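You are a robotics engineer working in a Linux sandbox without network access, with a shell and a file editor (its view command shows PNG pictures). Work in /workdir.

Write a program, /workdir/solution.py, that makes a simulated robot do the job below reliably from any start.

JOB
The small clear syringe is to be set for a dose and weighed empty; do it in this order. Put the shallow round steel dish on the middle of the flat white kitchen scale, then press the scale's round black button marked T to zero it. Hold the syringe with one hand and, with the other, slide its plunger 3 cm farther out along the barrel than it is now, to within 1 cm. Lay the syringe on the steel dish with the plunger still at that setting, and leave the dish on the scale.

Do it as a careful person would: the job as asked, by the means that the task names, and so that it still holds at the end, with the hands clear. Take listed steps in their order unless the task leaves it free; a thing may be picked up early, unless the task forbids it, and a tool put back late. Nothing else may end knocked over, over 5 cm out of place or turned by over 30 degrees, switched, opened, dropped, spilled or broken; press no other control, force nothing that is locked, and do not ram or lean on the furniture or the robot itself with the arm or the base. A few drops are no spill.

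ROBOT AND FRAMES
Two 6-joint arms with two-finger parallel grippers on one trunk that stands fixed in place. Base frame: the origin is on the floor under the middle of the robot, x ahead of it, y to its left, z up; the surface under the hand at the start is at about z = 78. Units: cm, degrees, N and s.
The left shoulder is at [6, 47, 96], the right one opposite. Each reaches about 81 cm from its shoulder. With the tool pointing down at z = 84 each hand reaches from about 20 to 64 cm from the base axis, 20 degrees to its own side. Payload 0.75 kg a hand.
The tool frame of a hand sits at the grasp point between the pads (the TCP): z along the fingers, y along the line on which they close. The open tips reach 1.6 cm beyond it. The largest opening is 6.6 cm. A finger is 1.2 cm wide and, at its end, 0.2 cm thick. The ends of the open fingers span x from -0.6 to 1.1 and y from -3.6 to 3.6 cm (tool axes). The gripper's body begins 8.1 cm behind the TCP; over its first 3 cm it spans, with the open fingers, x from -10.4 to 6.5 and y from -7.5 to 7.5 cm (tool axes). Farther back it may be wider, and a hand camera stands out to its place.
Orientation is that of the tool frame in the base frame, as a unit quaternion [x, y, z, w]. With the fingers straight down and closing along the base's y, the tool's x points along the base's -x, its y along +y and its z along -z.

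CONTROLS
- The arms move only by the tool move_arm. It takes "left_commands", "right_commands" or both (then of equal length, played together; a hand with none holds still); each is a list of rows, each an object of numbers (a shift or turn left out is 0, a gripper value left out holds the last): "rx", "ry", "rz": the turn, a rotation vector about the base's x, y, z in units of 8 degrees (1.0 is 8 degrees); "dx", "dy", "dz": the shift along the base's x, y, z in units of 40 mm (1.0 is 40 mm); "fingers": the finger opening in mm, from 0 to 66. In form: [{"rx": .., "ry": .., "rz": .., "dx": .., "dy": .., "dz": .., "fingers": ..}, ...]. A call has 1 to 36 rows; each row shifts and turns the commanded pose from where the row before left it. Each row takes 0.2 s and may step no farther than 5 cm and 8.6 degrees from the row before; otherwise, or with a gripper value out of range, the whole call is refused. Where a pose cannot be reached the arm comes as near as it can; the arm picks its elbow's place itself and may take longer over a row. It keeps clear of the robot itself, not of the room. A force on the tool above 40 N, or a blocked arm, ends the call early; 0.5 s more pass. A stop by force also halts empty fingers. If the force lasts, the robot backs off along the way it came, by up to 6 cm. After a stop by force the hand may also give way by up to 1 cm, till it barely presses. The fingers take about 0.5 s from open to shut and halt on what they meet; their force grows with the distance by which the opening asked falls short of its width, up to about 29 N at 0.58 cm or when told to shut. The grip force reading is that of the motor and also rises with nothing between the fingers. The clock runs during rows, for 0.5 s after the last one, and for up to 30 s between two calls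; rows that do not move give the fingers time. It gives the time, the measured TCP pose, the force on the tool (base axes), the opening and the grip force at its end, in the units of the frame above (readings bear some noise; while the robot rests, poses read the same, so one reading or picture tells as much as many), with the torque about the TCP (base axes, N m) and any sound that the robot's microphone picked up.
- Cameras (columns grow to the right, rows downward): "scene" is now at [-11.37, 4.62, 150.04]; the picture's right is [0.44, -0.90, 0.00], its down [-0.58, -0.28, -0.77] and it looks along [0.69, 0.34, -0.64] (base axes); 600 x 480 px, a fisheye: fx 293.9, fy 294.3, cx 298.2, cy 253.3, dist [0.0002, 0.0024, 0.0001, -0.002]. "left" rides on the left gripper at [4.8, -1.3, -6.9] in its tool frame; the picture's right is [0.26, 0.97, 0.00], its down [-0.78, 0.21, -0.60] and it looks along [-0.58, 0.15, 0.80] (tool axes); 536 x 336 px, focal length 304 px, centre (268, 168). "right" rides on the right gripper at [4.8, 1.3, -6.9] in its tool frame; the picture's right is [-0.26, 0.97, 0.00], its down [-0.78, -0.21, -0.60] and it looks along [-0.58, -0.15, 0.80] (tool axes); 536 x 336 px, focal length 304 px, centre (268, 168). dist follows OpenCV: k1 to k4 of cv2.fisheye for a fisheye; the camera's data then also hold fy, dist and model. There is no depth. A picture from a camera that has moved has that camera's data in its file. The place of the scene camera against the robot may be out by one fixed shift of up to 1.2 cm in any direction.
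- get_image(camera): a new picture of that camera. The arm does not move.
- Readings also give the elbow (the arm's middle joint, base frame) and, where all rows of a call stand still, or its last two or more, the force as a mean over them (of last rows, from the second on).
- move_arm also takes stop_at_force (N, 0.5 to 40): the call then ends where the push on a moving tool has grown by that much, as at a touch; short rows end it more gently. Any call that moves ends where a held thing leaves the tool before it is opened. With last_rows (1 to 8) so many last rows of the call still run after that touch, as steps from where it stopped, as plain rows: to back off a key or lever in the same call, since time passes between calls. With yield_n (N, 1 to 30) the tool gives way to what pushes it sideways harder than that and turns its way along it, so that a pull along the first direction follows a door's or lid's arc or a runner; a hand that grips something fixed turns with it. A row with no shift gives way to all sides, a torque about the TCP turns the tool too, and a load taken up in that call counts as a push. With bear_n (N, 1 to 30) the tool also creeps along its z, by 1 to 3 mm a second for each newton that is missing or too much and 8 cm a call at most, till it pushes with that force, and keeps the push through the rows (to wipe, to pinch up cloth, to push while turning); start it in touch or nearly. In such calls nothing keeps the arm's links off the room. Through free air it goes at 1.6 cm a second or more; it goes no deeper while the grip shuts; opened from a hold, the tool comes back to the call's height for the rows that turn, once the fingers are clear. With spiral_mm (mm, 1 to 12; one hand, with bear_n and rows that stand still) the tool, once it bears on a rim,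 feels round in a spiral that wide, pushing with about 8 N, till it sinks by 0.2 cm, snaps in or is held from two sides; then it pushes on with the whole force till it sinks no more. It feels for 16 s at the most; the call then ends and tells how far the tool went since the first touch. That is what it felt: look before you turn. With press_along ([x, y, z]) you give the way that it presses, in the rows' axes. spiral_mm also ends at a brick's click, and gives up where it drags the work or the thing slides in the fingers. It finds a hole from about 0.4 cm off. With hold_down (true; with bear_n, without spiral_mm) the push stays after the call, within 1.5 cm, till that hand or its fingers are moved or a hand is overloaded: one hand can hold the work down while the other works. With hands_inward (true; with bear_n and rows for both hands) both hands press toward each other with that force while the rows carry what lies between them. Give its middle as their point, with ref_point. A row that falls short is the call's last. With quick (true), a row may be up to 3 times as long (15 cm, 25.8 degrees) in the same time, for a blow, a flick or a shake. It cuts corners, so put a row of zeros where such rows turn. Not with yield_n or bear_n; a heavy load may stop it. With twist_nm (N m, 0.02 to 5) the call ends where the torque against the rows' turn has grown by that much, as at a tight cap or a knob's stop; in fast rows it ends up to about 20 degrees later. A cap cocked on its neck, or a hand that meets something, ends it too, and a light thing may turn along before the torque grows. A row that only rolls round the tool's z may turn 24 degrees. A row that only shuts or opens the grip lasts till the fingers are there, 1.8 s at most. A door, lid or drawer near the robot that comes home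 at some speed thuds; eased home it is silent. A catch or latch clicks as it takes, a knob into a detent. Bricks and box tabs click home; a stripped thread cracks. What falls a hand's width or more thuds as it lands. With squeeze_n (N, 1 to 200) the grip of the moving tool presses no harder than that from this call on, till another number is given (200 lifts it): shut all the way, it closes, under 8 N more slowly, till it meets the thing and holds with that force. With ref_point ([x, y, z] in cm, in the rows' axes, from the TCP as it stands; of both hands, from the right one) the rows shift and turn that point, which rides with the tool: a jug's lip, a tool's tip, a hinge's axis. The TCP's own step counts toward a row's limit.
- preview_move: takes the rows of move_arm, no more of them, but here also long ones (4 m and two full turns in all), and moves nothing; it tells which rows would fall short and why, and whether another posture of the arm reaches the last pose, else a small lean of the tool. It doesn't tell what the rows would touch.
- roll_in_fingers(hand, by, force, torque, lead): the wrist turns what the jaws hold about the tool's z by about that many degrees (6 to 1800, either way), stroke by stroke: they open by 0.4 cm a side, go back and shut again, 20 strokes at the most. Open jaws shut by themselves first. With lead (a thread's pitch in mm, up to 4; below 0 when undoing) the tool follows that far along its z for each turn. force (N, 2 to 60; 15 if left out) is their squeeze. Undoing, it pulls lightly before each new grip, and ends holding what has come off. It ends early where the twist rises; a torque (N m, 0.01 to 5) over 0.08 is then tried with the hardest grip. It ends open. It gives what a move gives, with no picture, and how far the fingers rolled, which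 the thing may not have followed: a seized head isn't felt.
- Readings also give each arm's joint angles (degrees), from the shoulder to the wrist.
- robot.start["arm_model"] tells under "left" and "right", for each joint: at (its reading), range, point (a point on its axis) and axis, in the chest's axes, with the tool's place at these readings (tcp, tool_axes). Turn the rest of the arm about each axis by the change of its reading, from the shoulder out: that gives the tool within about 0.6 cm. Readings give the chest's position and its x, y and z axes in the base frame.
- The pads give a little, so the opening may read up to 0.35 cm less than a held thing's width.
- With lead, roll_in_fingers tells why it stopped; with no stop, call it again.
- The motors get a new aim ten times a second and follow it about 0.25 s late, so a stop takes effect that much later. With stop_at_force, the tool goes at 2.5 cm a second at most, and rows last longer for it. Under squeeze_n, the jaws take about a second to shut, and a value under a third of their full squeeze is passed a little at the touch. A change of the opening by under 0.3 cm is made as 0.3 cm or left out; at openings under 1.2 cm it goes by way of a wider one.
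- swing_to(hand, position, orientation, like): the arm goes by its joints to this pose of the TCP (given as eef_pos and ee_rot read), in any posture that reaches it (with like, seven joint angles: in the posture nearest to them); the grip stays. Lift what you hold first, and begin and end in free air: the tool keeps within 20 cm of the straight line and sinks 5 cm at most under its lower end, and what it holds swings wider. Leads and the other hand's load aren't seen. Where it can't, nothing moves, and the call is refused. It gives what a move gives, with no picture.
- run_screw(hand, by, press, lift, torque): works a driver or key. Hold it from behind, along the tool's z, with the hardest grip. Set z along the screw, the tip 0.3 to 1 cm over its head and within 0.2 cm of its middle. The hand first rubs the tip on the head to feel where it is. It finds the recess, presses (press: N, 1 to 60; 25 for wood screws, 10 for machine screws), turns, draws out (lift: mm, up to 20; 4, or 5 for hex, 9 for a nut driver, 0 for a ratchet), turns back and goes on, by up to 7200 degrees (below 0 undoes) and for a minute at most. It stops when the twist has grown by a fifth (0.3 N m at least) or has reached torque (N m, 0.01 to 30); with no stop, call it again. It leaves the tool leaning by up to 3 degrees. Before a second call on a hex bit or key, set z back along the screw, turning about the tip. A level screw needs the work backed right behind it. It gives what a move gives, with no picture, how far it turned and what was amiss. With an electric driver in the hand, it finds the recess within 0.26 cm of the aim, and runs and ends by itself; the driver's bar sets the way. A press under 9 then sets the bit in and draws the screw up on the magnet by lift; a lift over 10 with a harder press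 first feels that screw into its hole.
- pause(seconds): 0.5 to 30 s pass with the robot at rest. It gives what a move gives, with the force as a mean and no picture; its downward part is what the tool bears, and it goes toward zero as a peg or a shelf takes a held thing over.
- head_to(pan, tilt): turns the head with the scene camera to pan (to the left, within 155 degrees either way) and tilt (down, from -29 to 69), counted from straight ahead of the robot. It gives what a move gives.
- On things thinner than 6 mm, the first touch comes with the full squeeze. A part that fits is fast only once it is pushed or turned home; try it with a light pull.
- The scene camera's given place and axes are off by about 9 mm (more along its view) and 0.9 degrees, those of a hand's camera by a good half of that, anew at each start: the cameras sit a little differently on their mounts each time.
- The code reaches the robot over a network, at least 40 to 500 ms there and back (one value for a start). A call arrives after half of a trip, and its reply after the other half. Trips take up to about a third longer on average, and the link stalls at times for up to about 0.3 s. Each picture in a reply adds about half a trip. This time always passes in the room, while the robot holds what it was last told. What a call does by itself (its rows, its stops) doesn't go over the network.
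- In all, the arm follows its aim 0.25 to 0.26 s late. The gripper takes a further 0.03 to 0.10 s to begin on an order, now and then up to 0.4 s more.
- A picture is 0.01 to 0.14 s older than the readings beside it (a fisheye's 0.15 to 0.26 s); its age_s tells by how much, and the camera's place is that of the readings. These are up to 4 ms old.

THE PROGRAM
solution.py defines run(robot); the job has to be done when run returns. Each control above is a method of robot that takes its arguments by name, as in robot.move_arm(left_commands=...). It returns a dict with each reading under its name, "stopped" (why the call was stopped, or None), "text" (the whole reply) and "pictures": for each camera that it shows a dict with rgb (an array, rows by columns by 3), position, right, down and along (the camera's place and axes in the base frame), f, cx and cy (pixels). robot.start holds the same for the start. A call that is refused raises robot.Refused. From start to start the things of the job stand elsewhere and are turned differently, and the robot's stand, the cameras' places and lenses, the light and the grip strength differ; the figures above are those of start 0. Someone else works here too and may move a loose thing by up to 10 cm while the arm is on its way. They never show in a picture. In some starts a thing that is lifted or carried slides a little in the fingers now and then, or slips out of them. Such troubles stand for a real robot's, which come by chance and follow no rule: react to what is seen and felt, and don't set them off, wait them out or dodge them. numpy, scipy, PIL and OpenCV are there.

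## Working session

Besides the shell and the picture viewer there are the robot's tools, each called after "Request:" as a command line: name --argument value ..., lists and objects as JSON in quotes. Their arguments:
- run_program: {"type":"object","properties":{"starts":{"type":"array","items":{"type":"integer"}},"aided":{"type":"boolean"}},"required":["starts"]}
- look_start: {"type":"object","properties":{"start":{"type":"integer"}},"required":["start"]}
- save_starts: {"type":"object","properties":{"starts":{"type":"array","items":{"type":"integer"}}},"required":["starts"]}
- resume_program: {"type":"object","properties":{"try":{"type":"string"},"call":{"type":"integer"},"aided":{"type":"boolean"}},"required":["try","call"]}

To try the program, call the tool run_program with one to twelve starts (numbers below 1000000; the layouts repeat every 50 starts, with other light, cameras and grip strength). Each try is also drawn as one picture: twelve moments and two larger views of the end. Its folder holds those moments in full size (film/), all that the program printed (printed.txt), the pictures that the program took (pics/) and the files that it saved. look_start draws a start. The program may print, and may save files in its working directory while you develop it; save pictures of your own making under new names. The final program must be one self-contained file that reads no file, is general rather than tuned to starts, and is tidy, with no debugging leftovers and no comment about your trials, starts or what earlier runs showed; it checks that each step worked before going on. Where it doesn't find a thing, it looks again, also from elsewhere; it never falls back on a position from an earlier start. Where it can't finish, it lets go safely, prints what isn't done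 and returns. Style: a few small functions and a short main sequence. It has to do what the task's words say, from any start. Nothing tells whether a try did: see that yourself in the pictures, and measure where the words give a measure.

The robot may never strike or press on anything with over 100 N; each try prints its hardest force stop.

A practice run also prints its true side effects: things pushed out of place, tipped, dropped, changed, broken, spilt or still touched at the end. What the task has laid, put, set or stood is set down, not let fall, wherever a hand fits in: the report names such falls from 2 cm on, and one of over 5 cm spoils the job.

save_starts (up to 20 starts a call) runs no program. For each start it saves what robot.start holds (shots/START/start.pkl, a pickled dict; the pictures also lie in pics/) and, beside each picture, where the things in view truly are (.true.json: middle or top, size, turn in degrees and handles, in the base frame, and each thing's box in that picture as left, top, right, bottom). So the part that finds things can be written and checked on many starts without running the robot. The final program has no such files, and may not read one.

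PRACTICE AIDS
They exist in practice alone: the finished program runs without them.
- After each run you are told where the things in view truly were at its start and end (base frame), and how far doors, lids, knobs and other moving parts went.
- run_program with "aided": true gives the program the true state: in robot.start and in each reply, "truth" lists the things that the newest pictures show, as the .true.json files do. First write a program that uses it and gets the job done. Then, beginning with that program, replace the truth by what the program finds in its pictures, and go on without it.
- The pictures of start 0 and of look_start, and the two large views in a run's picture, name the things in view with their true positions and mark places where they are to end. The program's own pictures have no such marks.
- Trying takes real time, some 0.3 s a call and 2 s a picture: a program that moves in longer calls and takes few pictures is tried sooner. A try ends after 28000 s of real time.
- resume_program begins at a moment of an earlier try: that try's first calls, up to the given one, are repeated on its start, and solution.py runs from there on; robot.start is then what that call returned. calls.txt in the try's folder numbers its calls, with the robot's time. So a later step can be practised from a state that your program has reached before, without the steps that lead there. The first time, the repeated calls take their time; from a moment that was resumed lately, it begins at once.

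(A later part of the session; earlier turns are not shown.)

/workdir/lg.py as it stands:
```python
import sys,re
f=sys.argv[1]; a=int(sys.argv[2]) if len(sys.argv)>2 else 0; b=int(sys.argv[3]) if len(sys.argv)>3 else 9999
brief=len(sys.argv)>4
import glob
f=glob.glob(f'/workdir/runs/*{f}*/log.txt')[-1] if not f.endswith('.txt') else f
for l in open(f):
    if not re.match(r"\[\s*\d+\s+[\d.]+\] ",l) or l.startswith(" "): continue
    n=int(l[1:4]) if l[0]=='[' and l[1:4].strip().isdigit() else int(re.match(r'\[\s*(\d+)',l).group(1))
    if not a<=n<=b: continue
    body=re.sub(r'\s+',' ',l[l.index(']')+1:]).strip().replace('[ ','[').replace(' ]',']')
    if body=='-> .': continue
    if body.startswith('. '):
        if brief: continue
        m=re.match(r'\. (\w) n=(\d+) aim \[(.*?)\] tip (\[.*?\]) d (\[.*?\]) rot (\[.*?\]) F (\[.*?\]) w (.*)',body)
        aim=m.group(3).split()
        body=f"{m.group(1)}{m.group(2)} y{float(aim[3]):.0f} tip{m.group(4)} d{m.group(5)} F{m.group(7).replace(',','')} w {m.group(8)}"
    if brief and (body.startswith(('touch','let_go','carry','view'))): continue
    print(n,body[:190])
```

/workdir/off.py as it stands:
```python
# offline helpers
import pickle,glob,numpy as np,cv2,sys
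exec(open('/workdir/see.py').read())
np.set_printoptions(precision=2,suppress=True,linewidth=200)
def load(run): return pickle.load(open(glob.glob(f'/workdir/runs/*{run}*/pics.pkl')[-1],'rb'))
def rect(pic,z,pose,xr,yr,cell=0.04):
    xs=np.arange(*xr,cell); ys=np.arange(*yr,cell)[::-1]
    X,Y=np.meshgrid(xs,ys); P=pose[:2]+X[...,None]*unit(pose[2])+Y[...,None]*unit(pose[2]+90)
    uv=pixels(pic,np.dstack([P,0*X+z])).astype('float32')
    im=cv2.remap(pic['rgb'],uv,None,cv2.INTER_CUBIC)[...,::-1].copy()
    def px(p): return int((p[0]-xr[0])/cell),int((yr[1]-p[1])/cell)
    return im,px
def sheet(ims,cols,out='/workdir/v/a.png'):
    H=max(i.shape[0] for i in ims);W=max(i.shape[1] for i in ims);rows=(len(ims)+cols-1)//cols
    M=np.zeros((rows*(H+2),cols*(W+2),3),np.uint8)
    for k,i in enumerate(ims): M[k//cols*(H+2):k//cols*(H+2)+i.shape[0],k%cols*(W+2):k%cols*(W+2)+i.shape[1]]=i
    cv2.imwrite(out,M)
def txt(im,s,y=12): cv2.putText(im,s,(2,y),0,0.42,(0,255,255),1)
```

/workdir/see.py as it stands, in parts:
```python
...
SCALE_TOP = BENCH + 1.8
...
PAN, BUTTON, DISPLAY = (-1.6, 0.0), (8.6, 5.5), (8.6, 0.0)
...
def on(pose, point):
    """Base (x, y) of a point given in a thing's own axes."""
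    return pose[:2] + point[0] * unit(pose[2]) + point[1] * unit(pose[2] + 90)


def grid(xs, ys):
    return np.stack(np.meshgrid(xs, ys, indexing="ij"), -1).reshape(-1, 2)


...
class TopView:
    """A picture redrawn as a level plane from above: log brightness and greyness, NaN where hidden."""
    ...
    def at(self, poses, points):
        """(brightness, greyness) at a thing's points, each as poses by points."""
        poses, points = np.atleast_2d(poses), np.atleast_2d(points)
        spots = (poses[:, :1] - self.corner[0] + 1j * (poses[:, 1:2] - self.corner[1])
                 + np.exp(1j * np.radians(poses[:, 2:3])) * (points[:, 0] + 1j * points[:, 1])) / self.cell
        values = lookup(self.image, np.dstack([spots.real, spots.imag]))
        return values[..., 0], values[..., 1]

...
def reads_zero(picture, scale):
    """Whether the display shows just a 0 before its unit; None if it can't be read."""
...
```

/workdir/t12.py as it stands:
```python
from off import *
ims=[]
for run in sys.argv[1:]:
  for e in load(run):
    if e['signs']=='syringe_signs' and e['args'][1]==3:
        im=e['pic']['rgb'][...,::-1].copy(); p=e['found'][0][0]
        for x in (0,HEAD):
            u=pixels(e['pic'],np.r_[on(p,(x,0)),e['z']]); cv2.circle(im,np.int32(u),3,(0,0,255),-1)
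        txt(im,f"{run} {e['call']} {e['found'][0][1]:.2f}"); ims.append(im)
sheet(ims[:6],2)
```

Request:
run_program --starts '[9,11,14,15,16,17,18,19]' --aided true

```text
start 9: the program ran to its end; ended at 415 s after 268 calls; force stops 0; side effects: none; picture: runs/010_start9/film.png
truly, at the start (base frame, cm): screw dish middle [28.8, -0.1, 79.2], turned -17.0 degrees; kitchen scale pan top [45.0, 10.2, 79.8], turned 180.0 degrees; kitchen scale tare button middle [39.5, 20.6, 79.9], slid to -0.0 (shut 0.0, open 0.2); syringe middle [44.6, -13.8, 78.8], turned 131.0 degrees; syringe plunger middle [42.4, -11.2, 78.9], slid to 1.0 (shut 0.0, open 5.4); kitchen scale middle [45.0, 12.0, 78.9], turned 180.0 degrees; torch switch middle [66.3, -11.5, 81.6], slid to -0.0 (shut 0.0, open 0.6); pocket torch middle [67.2, -11.1, 79.7], turned 20.0 degrees; striped mug middle [58.6, -40.9, 82.5], turned -149.0 degrees
truly, at the end (base frame, cm): screw dish middle [45.5, 11.3, 81.0], turned 6.0 degrees; kitchen scale pan top [45.0, 10.2, 79.8], turned 180.0 degrees; kitchen scale tare button middle [39.5, 20.6, 79.9], slid to -0.0 (shut 0.0, open 0.2); syringe middle [45.2, 13.4, 82.9], turned -87.0 degrees; syringe plunger middle [45.6, 6.9, 82.7], slid to 4.08 (shut 0.0, open 5.4); cup size dial middle [56.8, -52.5, 105.6], turned to 0.0 degrees (shut 0.0, open 120.0); kitchen scale middle [45.0, 12.0, 78.9], turned 180.0 degrees; drip grid middle [46.0, -59.9, 81.3], turned 180.0 degrees; striped mug middle [58.6, -40.9, 82.5], turned -149.0 degrees; pliers middle [60.2, 39.2, 78.8], turned 158.0 degrees; casing screw middle [63.6, 26.9, 78.2], turned -125.0 degrees; drip tray middle [55.2, -61.3, 80.5], slid to 11.5 (shut 0.0, open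 23.0); flat brush middle [65.8, -32.7, 78.4], turned -170.0 degrees; blue screwdriver middle [68.7, -25.6, 78.7], turned -172.0 degrees; flat screwdriver middle [63.0, 49.5, 79.5], turned -163.0 degrees; casing screw middle [67.1, 29.2, 78.2], turned -80.0 degrees
truly, parts that move: kitchen scale tare button slides from 0 (shut) to 2 (open) mm: -0 at the start, -0 to 2 on the way, -0 at the end; syringe plunger slides from 0 (shut) to 54 (open) mm: 10 at the start, 10 to 40.8 on the way, 40.8 at the end; torch switch slides from 0 (shut) to 6 (open) mm: -0 at the start, -0 to -0 on the way, -0 at the end; coffee spout slides from 0 (shut) to 12 (open) mm: 0 at the start, 0 to 0 on the way, 0 at the end; drip tray slides from 0 (shut) to 230 (open) mm: 115 at the start, 115 to 115 on the way, 115 at the end; aroma dial turns from 0 (shut) to 120 (open) degrees: 0 at the start, 0 to 0 on the way, 0 at the end; cup size dial turns from 0 (shut) to 120 (open) degrees: 0 at the start, 0 to 0 on the way, 0 at the end
Setback: the left hand didn't close on the thing
Done.
calls 268 pics 36 time 414.5

start 11: the program ran to its end; ended at 347 s after 260 calls; force stops 0; side effects: none; picture: runs/010_start11/film.png
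truly, at the start (base frame, cm): screw dish middle [27.4, -6.5, 79.2], turned 89.0 degrees; kitchen scale pan top [40.0, 10.2, 79.8], turned 180.0 degrees; kitchen scale tare button middle [34.5, 20.6, 79.9], slid to -0.0 (shut 0.0, open 0.2); syringe middle [48.5, -11.8, 78.8], turned 145.0 degrees; syringe plunger middle [45.7, -9.9, 78.9], slid to 1.0 (shut 0.0, open 5.4); kitchen scale middle [40.0, 12.0, 78.9], turned 180.0 degrees; espresso cup middle [58.0, 5.0, 80.8], turned -160.0 degrees; torch switch middle [61.3, -11.5, 81.6], slid to -0.0 (shut 0.0, open 0.6); pocket torch middle [62.2, -11.1, 79.7], turned 20.0 degrees; casing screw middle [55.7, 28.7, 78.2], turned -20.0 degrees; casing screw middle [58.6, 26.9, 78.2], turned -125.0 degrees; blue screwdriver middle [63.7, -25.6, 78.7], turned -172.0 degrees; espresso cup middle [66.0, 10.0, 80.8], turned -90.0 degrees; striped mug middle [53.6, -40.9, 82.5], turned -149.0 degrees; casing screw middle [62.1, 29.2, 78.2], turned -80.0 degrees; flat brush middle [60.8, -32.7, 78.4], turned -170.0 degrees
truly, at the end (base frame, cm): screw dish middle [39.9, 11.4, 81.0], turned 120.0 degrees; kitchen scale pan top [40.0, 10.2, 79.8], turned 180.0 degrees; kitchen scale tare button middle [34.5, 20.6, 79.9], slid to -0.0 (shut 0.0, open 0.2); syringe middle [40.0, 12.8, 82.9], turned -91.0 degrees; syringe plunger middle [39.9, 6.4, 82.6], slid to 3.93 (shut 0.0, open 5.4); striped mug middle [53.6, -40.9, 82.5], turned -149.0 degrees; coffee spout middle [49.2, -60.6, 92.6], slid to 0.0 (shut 0.0, open 1.2); drip grid middle [41.0, -59.9, 81.3], turned 180.0 degrees; kitchen scale middle [40.0, 12.0, 78.9], turned 180.0 degrees; casing screw middle [55.7, 28.7, 78.2], turned -20.0 degrees; pliers middle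 [55.2, 39.2, 78.8], turned 158.0 degrees; hex key middle [50.5, 56.5, 78.2], turned -65.0 degrees; casing screw middle [58.6, 26.9, 78.2], turned -125.0 degrees; drip tray middle [50.2, -61.2, 80.5], slid to 11.5 (shut 0.0, open 23.0); flat brush middle [60.8, -32.7, 78.4], turned -170.0 degrees; blue screwdriver middle [63.7, -25.6, 78.7], turned -172.0 degrees
truly, parts that move: kitchen scale tare button slides from 0 (shut) to 2 (open) mm: -0 at the start, -0 to 2 on the way, -0 at the end; syringe plunger slides from 0 (shut) to 54 (open) mm: 10 at the start, 9.8 to 39.3 on the way, 39.3 at the end; torch switch slides from 0 (shut) to 6 (open) mm: -0 at the start, -0 to -0 on the way, -0 at the end; cup size dial turns from 0 (shut) to 120 (open) degrees: 0 at the start, 0 to 0 on the way, 0 at the end; drip tray slides from 0 (shut) to 230 (open) mm: 115 at the start, 115 to 115 on the way, 115 at the end; aroma dial turns from 0 (shut) to 120 (open) degrees: 0 at the start, 0 to 0 on the way, 0 at the end; coffee spout slides from 0 (shut) to 12 (open) mm: 0 at the start, 0 to 0 on the way, 0 at the end
Setback: a thing is no longer where it was seen
Done.
calls 260 pics 37 time 346.9

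start 14: the program ran to its end; ended at 312 s after 241 calls; force stops 0; side effects: none; picture: runs/010_start14/film.png
truly, at the start (base frame, cm): screw dish middle [34.7, -13.0, 79.2], turned -63.0 degrees; kitchen scale pan top [45.0, 5.2, 79.8], turned 180.0 degrees; kitchen scale tare button middle [39.5, 15.6, 79.9], slid to -0.0 (shut 0.0, open 0.2); syringe middle [49.8, -15.2, 78.8], turned -63.0 degrees; syringe plunger middle [51.3, -18.3, 78.9], slid to 1.0 (shut 0.0, open 5.4); kitchen scale middle [45.0, 7.0, 78.9], turned 180.0 degrees; striped mug middle [58.6, -45.9, 82.5], turned -149.0 degrees; torch switch middle [66.3, -16.5, 81.6], slid to -0.0 (shut 0.0, open 0.6); blue screwdriver middle [68.7, -30.6, 78.7], turned -172.0 degrees; pocket torch middle [67.2, -16.1, 79.7], turned 20.0 degrees; flat brush middle [65.8, -37.7, 78.4], turned -170.0 degrees
truly, at the end (base frame, cm): screw dish middle [43.9, 5.0, 81.0], turned -59.0 degrees; kitchen scale pan top [45.0, 5.2, 79.8], turned 180.0 degrees; kitchen scale tare button middle [39.5, 15.6, 79.9], slid to -0.0 (shut 0.0, open 0.2); syringe middle [43.7, 6.6, 82.9], turned -88.0 degrees; syringe plunger middle [43.9, 0.3, 82.6], slid to 3.88 (shut 0.0, open 5.4); cup size dial middle [56.8, -57.5, 105.6], turned to 0.0 degrees (shut 0.0, open 120.0); striped mug middle [58.6, -45.9, 82.5], turned -149.0 degrees; kitchen scale middle [45.0, 7.0, 78.9], turned 180.0 degrees; pliers middle [60.2, 34.2, 78.8], turned 158.0 degrees; drip grid middle [45.9, -64.9, 81.3], turned 180.0 degrees; flat screwdriver middle [63.0, 44.5, 79.5], turned -163.0 degrees; casing screw middle [63.6, 21.9, 78.2], turned -125.0 degrees; blue screwdriver middle [68.7, -30.6, 78.7],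 turned -172.0 degrees; flat brush middle [65.8, -37.7, 78.4], turned -170.0 degrees
truly, parts that move: kitchen scale tare button slides from 0 (shut) to 2 (open) mm: -0 at the start, -0 to 2 on the way, -0 at the end; syringe plunger slides from 0 (shut) to 54 (open) mm: 10 at the start, 10 to 38.8 on the way, 38.8 at the end; torch switch slides from 0 (shut) to 6 (open) mm: -0 at the start, -0 to -0 on the way, -0 at the end; coffee spout slides from 0 (shut) to 12 (open) mm: 0 at the start, 0 to 0 on the way, 0 at the end; cup size dial turns from 0 (shut) to 120 (open) degrees: 0 at the start, 0 to 0 on the way, 0 at the end
Done.
calls 241 pics 35 time 311.7

start 15: the program ran to its end; ended at 399 s after 268 calls; force stops 0; side effects: none; picture: runs/010_start15/film.png
truly, at the start (base frame, cm): screw dish middle [24.2, -18.3, 79.2], turned -13.0 degrees; kitchen scale pan top [40.0, 5.2, 79.8], turned 180.0 degrees; kitchen scale tare button middle [34.5, 15.6, 79.9], slid to -0.0 (shut 0.0, open 0.2); syringe middle [38.2, -25.3, 78.8], turned 99.0 degrees; syringe plunger middle [37.7, -21.9, 78.9], slid to 1.0 (shut 0.0, open 5.4); kitchen scale middle [40.0, 7.0, 78.9], turned 180.0 degrees; striped mug middle [53.6, -45.9, 82.5], turned -149.0 degrees; blue screwdriver middle [63.8, -30.6, 78.7], turned -172.0 degrees; coffee spout middle [49.2, -65.6, 92.6], slid to 0.0 (shut 0.0, open 1.2); flat brush middle [60.9, -37.6, 78.4], turned -170.0 degrees; espresso cup middle [58.0, 0.0, 80.8], turned -160.0 degrees; drip grid middle [41.0, -64.9, 81.3], turned -180.0 degrees; pocket torch middle [62.2, -16.1, 79.7], turned 20.0 degrees; grey screwdriver middle [74.9, -28.0, 79.1], turned -178.0 degrees; drip tray middle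 [50.3, -66.2, 80.5], slid to 11.5 (shut 0.0, open 23.0); casing screw middle [55.7, 23.7, 78.2], turned -20.0 degrees
truly, at the end (base frame, cm): screw dish middle [39.7, 5.2, 81.0], turned 22.0 degrees; kitchen scale pan top [40.0, 5.2, 79.8], turned -180.0 degrees; kitchen scale tare button middle [34.5, 15.6, 79.9], slid to -0.0 (shut 0.0, open 0.2); syringe middle [40.7, 7.2, 82.9], turned -86.0 degrees; syringe plunger middle [41.2, 0.7, 82.6], slid to 4.12 (shut 0.0, open 5.4); striped mug middle [53.6, -45.9, 82.5], turned -149.0 degrees; pliers middle [55.2, 34.2, 78.8], turned 158.0 degrees; coffee spout middle [49.2, -65.6, 92.6], slid to 0.0 (shut 0.0, open 1.2); drip grid middle [41.0, -64.9, 81.3], turned -180.0 degrees; kitchen scale middle [40.0, 7.0, 78.9], turned -180.0 degrees; flat screwdriver middle [58.0, 44.5, 79.5], turned -163.0 degrees; blue screwdriver middle [63.8, -30.6, 78.7], turned -172.0 degrees; flat brush middle [60.9, -37.6, 78.4], turned -170.0 degrees; drip tray middle [50.3, -66.2, 80.5], slid to 11.5 (shut 0.0, open 23.0); pocket torch middle [62.2, -16.1, 79.7], turned 20.0 degrees; grounds box middle [54.0, -67.4, 83.3], turned -180.0 degrees
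truly, parts that move: kitchen scale tare button slides from 0 (shut) to 2 (open) mm: -0 at the start, -0 to 2 on the way, -0 at the end; syringe plunger slides from 0 (shut) to 54 (open) mm: 10 at the start, 10 to 41.2 on the way, 41.2 at the end; coffee spout slides from 0 (shut) to 12 (open) mm: 0 at the start, 0 to 0 on the way, 0 at the end; drip tray slides from 0 (shut) to 230 (open) mm: 115 at the start, 115 to 115 on the way, 115 at the end; torch switch slides from 0 (shut) to 6 (open) mm: -0 at the start, -0 to -0 on the way, -0 at the end; aroma dial turns from 0 (shut) to 120 (open) degrees: 0 at the start, 0 to 0 on the way, 0 at the end
Setback: the syringe isn't on the dish
Setback: the left hand didn't close on the thing
Done.
calls 268 pics 38 time 399.3

start 16: the program ran to its end; ended at 338 s after 255 calls; force stops 0; side effects: none; picture: runs/010_start16/film.png
truly, at the start (base frame, cm): screw dish middle [30.1, -1.2, 79.2], turned -170.0 degrees; kitchen scale pan top [40.0, 15.2, 79.8], turned 180.0 degrees; kitchen scale tare button middle [34.5, 25.6, 79.9], slid to -0.0 (shut 0.0, open 0.2); syringe middle [45.2, -11.6, 78.8], turned -95.0 degrees; syringe plunger middle [44.9, -15.0, 78.9], slid to 1.0 (shut 0.0, open 5.4); kitchen scale middle [40.0, 17.0, 78.9], turned 180.0 degrees; striped mug middle [53.6, -35.9, 82.5], turned -149.0 degrees; espresso cup middle [58.0, 10.0, 80.8], turned -160.0 degrees; blue screwdriver middle [63.7, -20.6, 78.7], turned -172.0 degrees; flat brush middle [60.8, -27.7, 78.4], turned -170.0 degrees; pocket torch middle [62.2, -6.1, 79.7], turned 20.0 degrees; coffee spout middle [49.2, -55.6, 92.6], slid to 0.0 (shut 0.0, open 1.2); espresso cup middle [66.0, 15.0, 80.8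], turned -90.0 degrees; grey screwdriver middle [74.9, -18.0, 79.1], turned -178.0 degrees; drip grid middle [41.0, -54.9, 81.3], turned 180.0 degrees; casing screw middle [58.6, 31.9, 78.2], turned -125.0 degrees
truly, at the end (base frame, cm): screw dish middle [39.7, 16.1, 81.0], turned -145.0 degrees; kitchen scale pan top [40.0, 15.2, 79.8], turned 180.0 degrees; kitchen scale tare button middle [34.5, 25.6, 79.9], slid to -0.0 (shut 0.0, open 0.2); syringe middle [39.7, 17.8, 82.9], turned -90.0 degrees; syringe plunger middle [39.7, 11.4, 82.6], slid to 3.97 (shut 0.0, open 5.4); cup size dial middle [51.8, -47.5, 105.6], turned to 0.0 degrees (shut 0.0, open 120.0); drip grid middle [41.0, -54.9, 81.3], turned 180.0 degrees; kitchen scale middle [40.0, 17.0, 78.9], turned 180.0 degrees; striped mug middle [53.6, -35.9, 82.5], turned -149.0 degrees; casing screw middle [55.7, 33.7, 78.2], turned -20.0 degrees; drip tray middle [50.2, -56.2, 80.5], slid to 11.5 (shut 0.0, open 23.0); pliers middle [55.2, 44.2, 78.8], turned 158.0 degrees; grounds box middle [54.0, -57.4, 83.3], turned 180.0 degrees; flat brush middle [60.8, -27.7, 78.4], turned -170.0 degrees; blue screwdriver middle [63.7, -20.6, 78.7], turned -172.0 degrees; flat screwdriver middle [58.0, 54.5, 79.5], turned -163.0 degrees
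truly, parts that move: kitchen scale tare button slides from 0 (shut) to 2 (open) mm: -0 at the start, -0 to 2 on the way, -0 at the end; syringe plunger slides from 0 (shut) to 54 (open) mm: 10 at the start, 9.8 to 39.7 on the way, 39.7 at the end; coffee spout slides from 0 (shut) to 12 (open) mm: 0 at the start, 0 to 0 on the way, 0 at the end; torch switch slides from 0 (shut) to 6 (open) mm: -0 at the start, -0 to -0 on the way, -0 at the end; drip tray slides from 0 (shut) to 230 (open) mm: 115 at the start, 115 to 115 on the way, 115 at the end; rail bracket slides from 0 (shut) to 8 (open) mm: 0 at the start, 0 to 0 on the way, 0 at the end; cup size dial turns from 0 (shut) to 120 (open) degrees: 0 at the start, 0 to 0 on the way, 0 at the end
Setback: a thing is no longer where it was seen
Done.
calls 255 pics 37 time 337.5

start 17: the program ran to its end; ended at 354 s after 286 calls; force stops 0; side effects: none; picture: runs/010_start17/film.png
truly, at the start (base frame, cm): screw dish middle [38.5, -5.8, 79.2], turned 1.0 degrees; kitchen scale pan top [45.0, 10.2, 79.8], turned 180.0 degrees; kitchen scale tare button middle [39.5, 20.6, 79.9], slid to -0.0 (shut 0.0, open 0.2); syringe middle [50.6, -19.7, 78.8], turned -107.0 degrees; syringe plunger middle [49.6, -23.0, 78.9], slid to 1.0 (shut 0.0, open 5.4); kitchen scale middle [45.0, 12.0, 78.9], turned 180.0 degrees; cup size dial middle [56.8, -52.5, 105.6], turned to 0.0 degrees (shut 0.0, open 120.0); striped mug middle [58.6, -40.9, 82.5], turned -149.0 degrees; blue screwdriver middle [68.7, -25.6, 78.7], turned -172.0 degrees; flat brush middle [65.8, -32.7, 78.4], turned -170.0 degrees; espresso cup middle [63.0, 5.0, 80.8], turned -160.0 degrees; torch switch middle [66.3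, -11.5, 81.6], slid to -0.0 (shut 0.0, open 0.6); pocket torch middle [67.2, -11.1, 79.7], turned 20.0 degrees; drip grid middle [46.0, -59.9, 81.3], turned 180.0 degrees; grey screwdriver middle [79.9, -23.0, 79.1], turned -178.0 degrees; espresso cup middle [71.0, 10.0, 80.8], turned -90.0 degrees
truly, at the end (base frame, cm): screw dish middle [45.0, 11.5, 81.0], turned 22.0 degrees; kitchen scale pan top [45.0, 10.2, 79.8], turned 180.0 degrees; kitchen scale tare button middle [39.5, 20.6, 79.9], slid to -0.0 (shut 0.0, open 0.2); syringe middle [44.8, 13.5, 82.9], turned -85.0 degrees; syringe plunger middle [45.4, 7.1, 82.7], slid to 4.01 (shut 0.0, open 5.4); cup size dial middle [56.8, -52.5, 105.6], turned to 0.0 degrees (shut 0.0, open 120.0); kitchen scale middle [45.0, 12.0, 78.9], turned 180.0 degrees; drip grid middle [46.0, -59.9, 81.3], turned 180.0 degrees; striped mug middle [58.6, -40.9, 82.5], turned -149.0 degrees; pliers middle [60.2, 39.2, 78.8], turned 158.0 degrees; casing screw middle [63.6, 26.9, 78.2], turned -125.0 degrees; drip tray middle [55.2, -61.3, 80.5], slid to 11.5 (shut 0.0, open 23.0); aroma dial middle [56.7, -68.5, 105.3], turned to 0.0 degrees (shut 0.0, open 120.0); flat brush middle [65.8, -32.7, 78.4], turned -170.0 degrees; blue screwdriver middle [68.7, -25.6, 78.7], turned -172.0 degrees; flat screwdriver middle [63.0, 49.5, 79.5], turned -163.0 degrees
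truly, parts that move: kitchen scale tare button slides from 0 (shut) to 2 (open) mm: -0 at the start, -0 to 2 on the way, -0 at the end; syringe plunger slides from 0 (shut) to 54 (open) mm: 10 at the start, 9.9 to 40.1 on the way, 40.1 at the end; cup size dial turns from 0 (shut) to 120 (open) degrees: 0 at the start, 0 to 0 on the way, 0 at the end; torch switch slides from 0 (shut) to 6 (open) mm: -0 at the start, -0 to -0 on the way, -0 at the end; drip tray slides from 0 (shut) to 230 (open) mm: 115 at the start, 115 to 115 on the way, 115 at the end; aroma dial turns from 0 (shut) to 120 (open) degrees: 0 at the start, 0 to 0 on the way, 0 at the end
Done.
calls 286 pics 35 time 354.4

start 18: the program ran to its end; ended at 406 s after 255 calls; force stops 0; side effects: none; picture: runs/010_start18/film.png
truly, at the start (base frame, cm): screw dish middle [33.8, -5.3, 79.2], turned -90.0 degrees; kitchen scale pan top [50.0, 10.2, 79.8], turned 180.0 degrees; syringe middle [50.1, -15.9, 78.8], turned -105.0 degrees; syringe plunger middle [49.2, -19.2, 78.9], slid to 1.0 (shut 0.0, open 5.4); kitchen scale middle [50.0, 12.0, 78.9], turned 180.0 degrees; striped mug middle [63.6, -40.9, 82.5], turned -149.0 degrees; espresso cup middle [68.0, 5.0, 80.8], turned -160.0 degrees; blue screwdriver middle [73.8, -25.6, 78.7], turned -172.0 degrees; flat brush middle [70.9, -32.6, 78.4], turned -170.0 degrees; pocket torch middle [72.2, -11.1, 79.7], turned 20.0 degrees; casing screw middle [65.7, 28.7, 78.2], turned -20.0 degrees; drip grid middle [51.0, -59.9, 81.3], turned -180.0 degrees; coffee spout middle [59.2, -60.6, 92.6], slid to 0.0 (shut 0.0, open 1.2); casing screw middle [68.6, 26.9, 78.2], turned -125.0 degrees
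truly, at the end (base frame, cm): screw dish middle [49.3, 10.0, 81.0], turned -70.0 degrees; kitchen scale pan top [50.0, 10.2, 79.8], turned 180.0 degrees; kitchen scale tare button middle [44.5, 20.6, 79.9], slid to -0.0 (shut 0.0, open 0.2); syringe middle [49.6, 11.6, 82.9], turned -91.0 degrees; syringe plunger middle [49.5, 5.2, 82.6], slid to 4.05 (shut 0.0, open 5.4); cup size dial middle [61.8, -52.4, 105.6], turned to 0.0 degrees (shut 0.0, open 120.0); kitchen scale middle [50.0, 12.0, 78.9], turned 180.0 degrees; drip grid middle [51.0, -59.9, 81.3], turned -180.0 degrees; striped mug middle [63.6, -40.9, 82.5], turned -149.0 degrees; pliers middle [65.2, 39.2, 78.8], turned 158.0 degrees
truly, parts that move: syringe plunger slides from 0 (shut) to 54 (open) mm: 10 at the start, 10 to 40.5 on the way, 40.5 at the end; coffee spout slides from 0 (shut) to 12 (open) mm: 0 at the start, 0 to 0 on the way, 0 at the end; torch switch slides from 0 (shut) to 6 (open) mm: -0 at the start, -0 to -0 on the way, -0 at the end; kitchen scale tare button slides from 0 (shut) to 2 (open) mm: -0 at the start, -0 to 2 on the way, -0 at the end; cup size dial turns from 0 (shut) to 120 (open) degrees: 0 at the start, 0 to 0 on the way, 0 at the end
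Done.
calls 255 pics 38 time 405.8

start 19: the program ran to its end; ended at 333 s after 274 calls; force stops 0; side effects: none; picture: runs/010_start19/film.png
truly, at the start (base frame, cm): screw dish middle [28.7, -3.8, 79.2], turned -177.0 degrees; kitchen scale pan top [45.0, 15.2, 79.8], turned 180.0 degrees; kitchen scale tare button middle [39.5, 25.6, 79.9], slid to -0.0 (shut 0.0, open 0.2); syringe middle [48.4, -8.4, 78.8], turned 177.0 degrees; syringe plunger middle [45.0, -8.2, 78.9], slid to 1.0 (shut 0.0, open 5.4); kitchen scale middle [45.0, 17.0, 78.9], turned 180.0 degrees; espresso cup middle [63.0, 10.0, 80.8], turned -160.0 degrees; casing screw middle [60.7, 33.7, 78.2], turned -20.0 degrees; casing screw middle [63.6, 31.9, 78.2], turned -125.0 degrees; espresso cup middle [71.0, 15.0, 80.8], turned -90.0 degrees; casing screw middle [67.1, 34.2, 78.2], turned -80.0 degrees; pliers middle [60.2, 44.2, 78.8], turned 158.0 degrees; worn piston seal middle [73.0, 26.0, 78.2], turned 180.0 degrees; torch switch middle [66.3, -6.5, 81.6], slid to -0.0 (shut 0.0, open 0.6)
truly, at the end (base frame, cm): screw dish middle [44.8, 15.2, 81.0], turned -153.0 degrees; kitchen scale pan top [45.0, 15.2, 79.8], turned 180.0 degrees; kitchen scale tare button middle [39.5, 25.6, 79.9], slid to -0.0 (shut 0.0, open 0.2); syringe middle [44.7, 17.0, 82.9], turned -90.0 degrees; syringe plunger middle [44.6, 10.6, 82.6], slid to 4.04 (shut 0.0, open 5.4); cup size dial middle [56.8, -47.5, 105.6], turned to 0.0 degrees (shut 0.0, open 120.0); kitchen scale middle [45.0, 17.0, 78.9], turned 180.0 degrees; drip grid middle [46.0, -54.9, 81.3], turned 180.0 degrees; coffee spout middle [54.2, -55.6, 92.6], slid to 0.0 (shut 0.0, open 1.2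); striped mug middle [58.6, -35.9, 82.5], turned -149.0 degrees; drip tray middle [55.2, -56.3, 80.5], slid to 11.5 (shut 0.0, open 23.0); pliers middle [60.2, 44.2, 78.8], turned 158.0 degrees; casing screw middle [63.6, 31.9, 78.2], turned -125.0 degrees; grounds box middle [59.0, -57.4, 83.3], turned 180.0 degrees; casing screw middle [67.1, 34.2, 78.2], turned -80.0 degrees; flat brush middle [65.8, -27.7, 78.4], turned -170.0 degrees
truly, parts that move: kitchen scale tare button slides from 0 (shut) to 2 (open) mm: -0 at the start, -0 to 2 on the way, -0 at the end; syringe plunger slides from 0 (shut) to 54 (open) mm: 10 at the start, 10 to 40.4 on the way, 40.4 at the end; torch switch slides from 0 (shut) to 6 (open) mm: -0 at the start, -0 to -0 on the way, -0 at the end; cup size dial turns from 0 (shut) to 120 (open) degrees: 0 at the start, 0 to 0 on the way, 0 at the end; coffee spout slides from 0 (shut) to 12 (open) mm: 0 at the start, 0 to 0 on the way, 0 at the end; drip tray slides from 0 (shut) to 230 (open) mm: 115 at the start, 115 to 115 on the way, 115 at the end; aroma dial turns from 0 (shut) to 120 (open) degrees: 0 at the start, 0 to 0 on the way, 0 at the end
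Done.
calls 274 pics 35 time 332.7
```

```bash
cd /workdir; cat > sb.py <<'E'
# context of each setback, briefly
import subprocess,sys
run=sys.argv[1]; n=int(sys.argv[2]) if len(sys.argv)>2 else 14
L=subprocess.run(['python3','lg.py',run,'0','9999','b'],capture_output=True,text=True).stdout.split('\n')
L=[l for l in L if 'tare button' not in l]
last=None
for k,l in enumerate(L):
    if 'SETBACK' in l and l.split()[0]!=last:
        last=l.split()[0]; print('...'); print('\n'.join(x[:160] for x in L[max(0,k-n):k+1]))
E
python3 sb.py 010_start9 12; python3 lg.py 010_start15 222 400 b | grep -v "tare button"| cut -c1-160; python3 t12.py 010_start15
```

```text
...
28 matches dish_signs z=80.35 [([28.68, -0.93, 0.0], 0.88, 1.0), ([27.1, -0.97, 0.0], 0.57, 1.0), ([28.23, 0.98, 0.0], 0.53, 1.0)] 0.1s
28 -> left
28 truth screw dish [28.8, -0.1, 79.2] -17.0
28 move_dish . left [44.96 10.46]
31 confirm left [28.68 -0.93 0.] dish_signs 80.35 0 0.50
32 matches dish_signs z=80.35 [([28.4, 2.35, 0.0], 0.53, 0.57), ([29.32, 1.6, 0.0], 0.33, 0.57), ([27.41, -1.47, 0.0], 0.3, 0.48)] 0.1s
32 -> [28.4 2.35 0.]
32 truth screw dish [30.8, -6.1, 79.2] -18.0
32 truth syringe [44.6, -13.8, 78.8] 131.0
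32 truth syringe plunger [42.4, -11.2, 78.9] None
32 grip left [26.51 6.11] 78.00 (0.12, 0.80)
43 -> 78.79
44 SETBACK the left hand didn't close on the thing
230 -> 82.16
233 shows_zero .
236 -> True
236 recover .
236 shows_zero .
239 -> True
239 set_dose .
239 stage_syringe .
239 find_syringe .
241 matches syringe_signs z=80.65 [([40.57, 5.21, -89.78], 0.78, 1.0), ([40.73, 9.4, -88.54], 0.66, 1.0), ([42.58, 8.32, -98.93], 0.65, 1.0)] 0.5s
241 -> left
241 truth syringe [39.7, 7.6, 82.9] -90.0
241 truth syringe plunger [39.7, 1.0, 82.6] None
241 bare_spot . . cost .
245 matches scale_signs z=79.80 [([40.97, 8.02, 89.76], 0.82, 1.0), ([42.72, 7.31, 76.43], 0.54, 1.0), ([40.8, 11.64, 92.33], 0.48, 1.0)] 0.1s
245 -> [26. 5.]
245 move_syringe . left [26. 5. -90.] [0. -0.]
245 grip_syringe . left 1.50 -89.78 [0. -0.]
248 confirm left [40.57 5.21 -89.78] syringe_signs 80.65 12 0.50
249 matches syringe_signs z=80.65 [([39.75, 4.39, -89.18], 0.69, 1.0), ([40.48, 5.92, -76.24], 0.47, 1.0), ([41.4, 4.16, -101.27], 0.26, 1.0)] 0.1s
249 -> [39.75 4.39 -89.18]
249 truth screw dish [39.5, 5.8, 81.0] 13.0
249 truth syringe [39.7, 7.6, 82.9] -90.0
249 truth syringe plunger [39.7, 1.0, 82.6] None
249 grip left [39.77 2.89] 79.80 (0.80, 2.10)
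258 -> 80.47
259 SETBACK the left hand didn't close on the thing
259 SETBACK the left hand didn't close on the thing
259 SETBACK the left hand didn't close on the thing
259 SETBACK the left hand didn't close on the thing
259 SETBACK the left hand didn't close on the thing
259 recover .
262 shows_zero .
265 -> False
265 lies_on_dish .
267 matches dish_signs z=82.15 [([39.92, 5.34, 0.0], 0.86, 1.0), ([38.09, 5.26, 0.0], 0.63, 1.0), ([39.29, 3.76, 0.0], 0.62, 1.0)] 0.1s
267 matches syringe_signs z=83.00 [([41.06, 5.37, -88.81], 0.73, 1.0), ([41.64, 7.91, -128.97], 0.51, 1.0), ([42.27, 4.27, -125.17], 0.47, 1.0)] 0.1s
267 -> True
```

View /workdir/v/a.png

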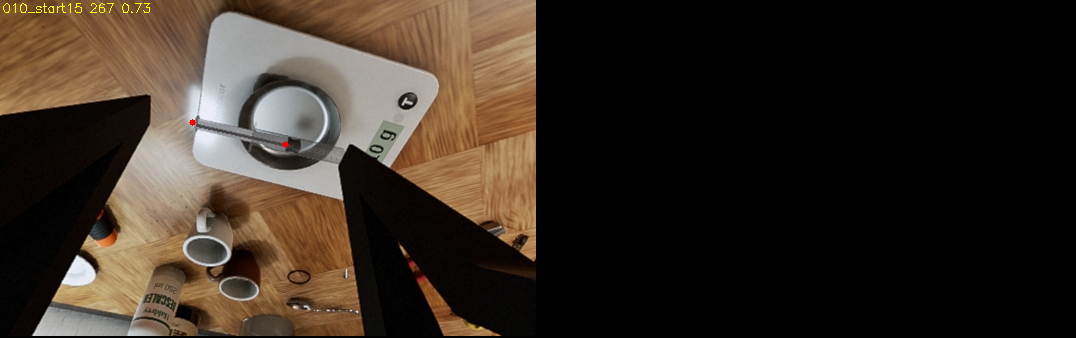

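```bash
cd /workdir; cat > t13.py <<'E'
from off import *
ims=[]
for e in load(sys.argv[1]):
    if e['signs']=='zero':
        scale=e['scale']
        im=e['pic']['rgb'][...,::-1].copy(); txt(im,f"{e['call']} {e['found']} {reads_zero(e['pic'],scale)}")
        view = TopView(e['pic'], SCALE_TOP, on(scale, DISPLAY), 5)
        light = view.at(scale, DISPLAY + grid(np.arange(-2, 2, 0.05), np.arange(-3.4, 3.4, 0.05)))[0].reshape(80, -1)
        bh=cv2.morphologyEx(np.nan_to_num(light), cv2.MORPH_BLACKHAT, np.ones((11, 11)))
        im[-80:,:bh.shape[1]]=np.dstack([np.clip(bh*400,0,255),np.isnan(light)*120,(bh>0.2)*255]).astype('uint8')
        ims.append(im)
sheet(ims[:6],2)
E
python3 t13.py 010_start15
```

```text
(no output)
```

View /workdir/v/a.png

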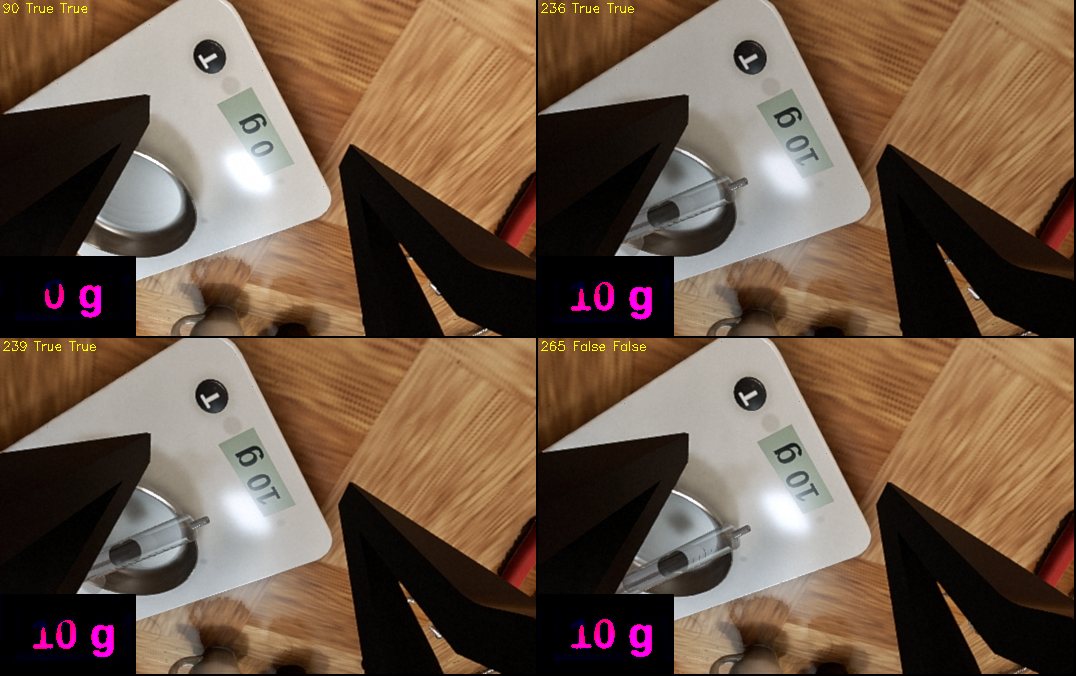

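```bash
cd /workdir; cat > t14.py <<'E'
from off import *
from collections import defaultdict
S=defaultdict(list)
name={'dish_signs':'screw dish','scale_signs':'kitchen scale','button_signs':'kitchen scale tare button'}
for run in sorted(glob.glob('runs/*/pics.pkl')):
  if run.split('/')[1]<sys.argv[1]: continue
  prev=None
  for e in pickle.load(open(run,'rb')):
    if e['signs'] in name and e['found']:
        T=e['truth'].get(name[e['signs']]); 
        if not T: continue
        p,f,s=e['found'][0]; err=np.hypot(*(p[:2]-T['centre'][:2])); r=e['args'][1]
        key=(e['signs'],r,'scene' if e['pic'].get('model')=='fisheye' else 'hand', 'held' if e['signs']=='dish_signs' and r==1.5 and e['call']>180 else '')
        S[key].append((f,s,err,np.hypot(*(p-e['args'][0])[:2]),run.split('/')[1],e['call']))
for k,v in S.items():
    lim=1.8 if k[2]=='hand' else 4.5
    g=np.array([x[:4] for x in v if x[2]<lim]); 
    if len(g): print(k,len(g),'fit',np.percentile(g[:,0],[0,10,50]),'sight',np.percentile(g[:,1],[0,50]),'err',np.percentile(g[:,2],[50,90,100]),'moved',np.percentile(g[:,3],[50,100]))
    if k[1]!=2.5:
      for x in v:
        if x[2]>=lim: print('     bad',np.array(x[:4]),x[4:])
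E
python3 t14.py 007
```

```text
('scale_signs', 28, 'scene', '') 22 fit [0.77 0.83 0.88] sight [1. 1.] err [1.45 2.42 3.16] moved [14.45 20.83]
('scale_signs', 8, 'hand', '') 95 fit [0.89 0.9  0.94] sight [0.74 0.9 ] err [0.33 0.76 1.39] moved [0.19 3.26]
('dish_signs', 28, 'scene', '') 22 fit [0.61 0.66 0.78] sight [1. 1.] err [1.36 2.07 3.56] moved [13.46 24.15]
('dish_signs', 8, 'hand', '') 92 fit [0.41 0.7  0.88] sight [0.63 1.  ] err [0.32 0.83 1.59] moved [0.84 9.21]
     bad [0.56 1.   2.14 4.75] ('009_start12', 30)
     bad [0.52 1.   2.44 0.33] ('009_start12', 33)
     bad [0.6  1.   2.37 2.72] ('010_start14', 30)
     bad [0.69 1.   2.6  0.34] ('010_start14', 32)
('dish_signs', 1.5, 'hand', '') 28 fit [0.65 0.73 0.85] sight [0.4  0.52] err [0.63 0.98 1.62] moved [0.47 1.29]
     bad [0.53 0.61 3.31 1.28] ('008_start2', 31)
     bad [0.33 0.39 9.14 1.01] ('009_start8', 32)
     bad [0.25 0.44 9.18 2.14] ('010_start11', 32)
     bad [0.78 0.41 1.93 0.69] ('010_start14', 36)
     bad [ 0.21  0.68 10.59  3.07] ('010_start16', 32)
     bad [0.53 0.57 8.79 3.29] ('010_start9', 32)
('button_signs', 1.5, 'hand', '') 21 fit [0.9  0.9  0.93] sight [0.78 1.  ] err [0.19 0.37 1.3 ] moved [0.25 0.63]
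('scale_signs', 5, 'scene', '') 25 fit [0.76 0.81 0.88] sight [1. 1.] err [1.41 2.42 3.16] moved [1.46 3.34]
('dish_signs', 1.5, 'hand', 'held') 33 fit [0.54 0.7  0.81] sight [0.31 0.5 ] err [0.54 0.89 1.01] moved [0.58 0.95]
('dish_signs', 3, 'hand', '') 18 fit [0.63 0.79 0.82] sight [1. 1.] err [0.34 0.78 1.13] moved [0.48 1.13]
     bad [0.33 0.28 5.11 5.58] ('009_start11', 292)
     bad [0.22 0.17 4.19 4.51] ('009_start11', 294)
     bad [0.85 1.   2.   1.22] ('010_start14', 240)
```

```bash
cd /workdir; python3 lg.py 010_start14 0 70 | grep -vE "truth syr|tare button" | cut -c1-150 | grep -vE "^[0-9]+ (r|l)[0-9]+ .* w 6\.[56]" ; python3 lg.py 009_start12 0 50 b | grep -E "shift|dish|->" | cut -c1-120
```

```text
0 prepare .
2 calibrate right [32 -16]
8 camera_shift . (., ., .) 6.60
8 -> ([0.2 0.06 -0.22], 0.726855)
8 hand_skew [0.92 3.29 -5.13] 428
8 shift [0.2 0.06 -0.22] skew [0.92 3.29 -5.13]
10 calibrate left [32 8]
16 camera_shift . (., ., .) 6.60
16 -> ([-0.16 -0.06 -0.68], 0.7169099)
16 hand_skew [-4.12 -3.82 -2.25] 321
16 shift [-0.16 -0.06 -0.68] skew [-4.12 -3.82 -2.25]
16 tare .
16 place_dish . 1.30
16 find_scale .
20 matches scale_signs z=79.80 [([47.76, 7.26, 90.39], 0.89, 1.0), ([47.75, 7.25, 90.34], 0.89, 1.0), ([47.78, 7.25, -90.05], 0.62, 1.0)] 0.5s
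20 view left [47.76 7.26 79.8] gap=24
22 matches scale_signs z=79.80 [([45.35, 8.23, 89.63], 0.97, 0.74), ([49.83, 8.21, 89.38], 0.56, 0.9), ([45.37, 8.36, -90.9], 0.6, 0.81)] 0.2s
22 view left [45.35 8.23 79.8] gap=24
24 matches scale_signs z=79.80 [([45.34, 8.26, 89.63], 0.96, 0.88), ([45.36, 8.28, 89.52], 0.95, 0.88), ([45.31, 8.36, -91.22], 0.63, 0.88)] 0.2s
24 truth kitchen scale [45.0, 7.0, 78.9] 180.0
24 find_dish .
28 matches dish_signs z=80.35 [([36.87, -12.83, 0.0], 0.83, 1.0), ([37.16, -12.48, 0.0], 0.75, 1.0), ([36.07, -12.13, 0.0], 0.66, 1.0)] 0.1s
28 view left [36.87 -12.83 80.35] gap=12
30 matches dish_signs z=80.35 [([35.21, -10.68, 0.0], 0.6, 1.0), ([35.5, -9.96, 0.0], 0.47, 1.0), ([33.56, -10.39, 0.0], 0.49, 0.85)] 0.2s
30 view left [35.21 -10.68 80.35] gap=12
32 matches dish_signs z=80.35 [([35.51, -10.52, 0.0], 0.69, 1.0), ([35.52, -10.53, 0.0], 0.69, 1.0), ([35.32, -10.84, 0.0], 0.61, 1.0)] 0.1s
32 -> left
32 truth screw dish [34.7, -13.0, 79.2] -63.0
32 move_dish . left [45.33 6.66]
35 l3 y27 tip[33.34 -6.53 83.99] d[-0.25 0.25 0.49] F[-0.2 -2.5 5.8] w 3.2 0.0
35 confirm left [35.51 -10.52 0.] dish_signs 80.35 0 0.50
36 matches dish_signs z=80.35 [([35.16, -11.12, 0.0], 0.78, 0.41), ([35.39, -11.22, 0.0], 0.68, 0.4), ([36.44, -10.3, 0.0], 0.5, 0.44)] 0.1s
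36 -> [35.16 -11.12 0.]
36 truth screw dish [34.7, -13.0, 79.2] -63.0
36 grip left [33.28 -7.37] 78.00 (0.12, 0.80)
36 touch left [33.28 -7.37 78.68] doubt=1.30
37 l2 y27 tip[33.25 -6.99 82.34] d[-0.28 0.63 0.04] F[-8.4 18.4 2.3] w 3.2 0.0
38 l2 y27 tip[33.31 -7.26 81.09] d[-0.26 0.74 -0.01] F[-9.4 18.8 3.2] w 3.2 0.1
39 l2 y27 tip[33.29 -7.46 80.08] d[-0.25 0.65 0.08] F[-7.9 16.0 3.2] w 3.2 0.0
40 l2 y27 tip[33.32 -7.55 80.1] d[-0.21 0.52 0.35] F[-3.3 7.7 5.2] w 3.2 0.0
41 l2 y27 tip[33.38 -7.71 80.08] d[-0.13 0.29 0.58] F[2.3 -3.3 5.0] w 3.2 0.1
42 l2 y27 tip[33.27 -7.5 79.65] d[-0.2 0.37 0.41] F[2.6 -5.0 5.4] w 3.2 0.0
43 l2 y27 tip[33.21 -7.31 79.32] d[-0.27 0.5 0.32] F[2.8 -6.3 3.5] w 3.2 0.0
44 l2 y27 tip[33.23 -7.37 79.29] d[-0.27 0.47 0.55] F[-0.6 1.4 5.2] w 3.2 0.0
45 l2 y27 tip[33.22 -7.39 78.96] d[-0.3 0.45 0.47] F[-0.7 2.5 4.2] w 3.2 0.1
46 l2 y27 tip[33.27 -7.44 78.76] d[-0.28 0.39 0.52] F[-0.6 2.1 4.2] w 3.2 0.1
47 l2 y27 tip[33.27 -7.45 78.64] d[-0.28 0.35 0.64] F[1.8 -2.5 5.3] w 3.2 0.0
48 l2 y27 tip[33.24 -7.46 78.39] d[-0.31 0.31 0.64] F[1.2 -4.2 6.4] w 3.2 0.1
49 l2 y27 tip[33.25 -7.4 78.15] d[-0.3 0.37 0.66] F[2.0 -3.8 4.5] w 3.2 0.1
50 l2 y27 tip[33.26 -7.39 78.06] d[-0.3 0.37 0.82] F[-0.7 1.7 9.2] w 3.22 0.0
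51 l2 y27 tip[33.24 -7.37 78.04] d[-0.32 0.39 0.08] F[-3.0 4.7 2.1] w 3.17 0.0
51 -> 78.06
52 l3 y27 tip[33.26 -7.26 78.04] d[-0.3 0.49 0.08] F[1.9 -4.6 3.9] w 0.29 26.0
52 -> 0.66
52 carry left [42.4 9.67] 44.27 [16.06 -16.47] 81.96
53 l4 y27 tip[32.89 -6.65 79.48] d[-0.67 1.11 -2.41] F[-0.2 0.4 -8.5] w 0.23 25.4
54 l3 y27 tip[32.93 -6.73 81.85] d[-0.63 1.02 -2.52] F[-0.9 -0.8 -9.1] w 0.22 25.6
55 l14 y44 tip[41.77 10.09 82.98] d[-0.63 0.43 -1.39] F[12.4 -13.3 -5.5] w 0.22 25.9
55 touch left [42.4 9.67 80.46]
56 l2 y44 tip[42.45 9.82 83.42] d[-0.58 0.58 0.25] F[-10.8 10.1 1.4] w 0.22 25.5
57 l2 y44 tip[42.72 9.6 82.56] d[-0.26 0.51 0.59] F[-1.3 2.9 4.9] w 0.22 25.6
58 l1 y44 tip[42.62 9.6 81.88] d[-0.04 0.45 0.81] F[3.5 -1.6 5.2] w 0.22 25.6
59 l1 y44 tip[42.39 9.63 81.62] d[-0.05 0.41 0.76] F[2.7 -1.0 4.9] w 0.22 25.4
60 l2 y44 tip[42.32 9.7 81.33] d[-0.13 0.46 0.73] F[-2.0 2.3 3.9] w 0.22 25.8
61 l2 y44 tip[42.32 9.65 81.16] d[-0.16 0.43 0.8] F[-2.3 3.8 5.2] w 0.22 26.1
62 l2 y44 tip[42.36 9.6 81.01] d[-0.15 0.37 0.9] F[-2.4 4.1 4.8] w 0.23 25.8
63 l2 y44 tip[42.41 9.55 80.91] d[-0.11 0.29 1.05] F[-1.2 2.2 6.5] w 0.23 25.7
64 l2 y44 tip[42.43 9.49 80.76] d[-0.09 0.24 1.16] F[-2.9 3.4 7.4] w 0.23 26.8
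65 l2 y44 tip[42.51 9.42 80.63] d[-0.02 0.16 1.28] F[-0.7 1.6 8.7] w 0.25 26.0
66 l2 y44 tip[42.59 9.36 80.54] d[0.07 0.11 1.43] F[1.0 0.2 10.0] w 0.25 26.1
67 l4 y44 tip[42.33 9.56 80.46] d[-0.19 0.31 0.02] F[0.0 -0.4 -1.1] w 0.27 26.3
67 -> 80.54
67 let_go left
68 l3 y44 tip[42.14 9.7 80.39] d[-0.39 0.45 -0.05] F[-4.0 1.8 -1.7] w 2.47 0.1
69 l6 y44 tip[42. 9.85 86.81] d[-0.52 0.6 -1.63] F[0.2 -0.2 -8.2] w 2.47 0.1
70 find_scale .
70 view left [45.34 8.26 79.8] gap=24
8 camera_shift . (., ., .) 6.59
8 -> ([0.24 -0.45 -0.06], 0.80375856)
8 shift [0.24 -0.45 -0.06] skew [1.01 -0.51 2.95]
16 camera_shift . (., ., .) 6.59
16 -> ([0.72 -0.17 -0.65], 0.5937051)
16 shift [0.72 -0.17 -0.65] skew [1.89 1.72 -1.9]
16 place_dish . 1.20
24 find_dish .
28 matches dish_signs z=80.35 [([32.18, -13.28, 0.0], 0.61, 1.0), ([32.8, -12.55, 0.0], 0.6, 1.0), ([32.72, -14.79, 0.0]
30 matches dish_signs z=80.35 [([33.99, -17.68, 0.0], 0.56, 1.0), ([32.63, -17.5, 0.0], 0.46, 1.0), ([32.18, -15.85, 0.0
33 matches dish_signs z=80.35 [([33.99, -18.0, 0.0], 0.52, 1.0), ([32.43, -17.93, 0.0], 0.46, 0.98), ([31.97, -15.65, 0.
33 -> left
33 truth screw dish [34.8, -15.7, 79.2] 160.0
33 move_dish . left [50.08 4.59]
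36 confirm left [33.99 -18. 0.] dish_signs 80.35 0 0.50
37 matches dish_signs z=80.35 [([34.44, -16.8, 0.0], 0.65, 0.54), ([32.08, -17.35, 0.0], 0.64, 0.5), ([33.91, -18.19, 0.
37 -> [34.44 -16.8 0.]
37 truth screw dish [34.8, -15.7, 79.2] 160.0
45 -> 79.38
46 -> 0.71
50 confirm left [50.08 4.59 0.] dish_signs 85.01 0 0.55 2.50
```

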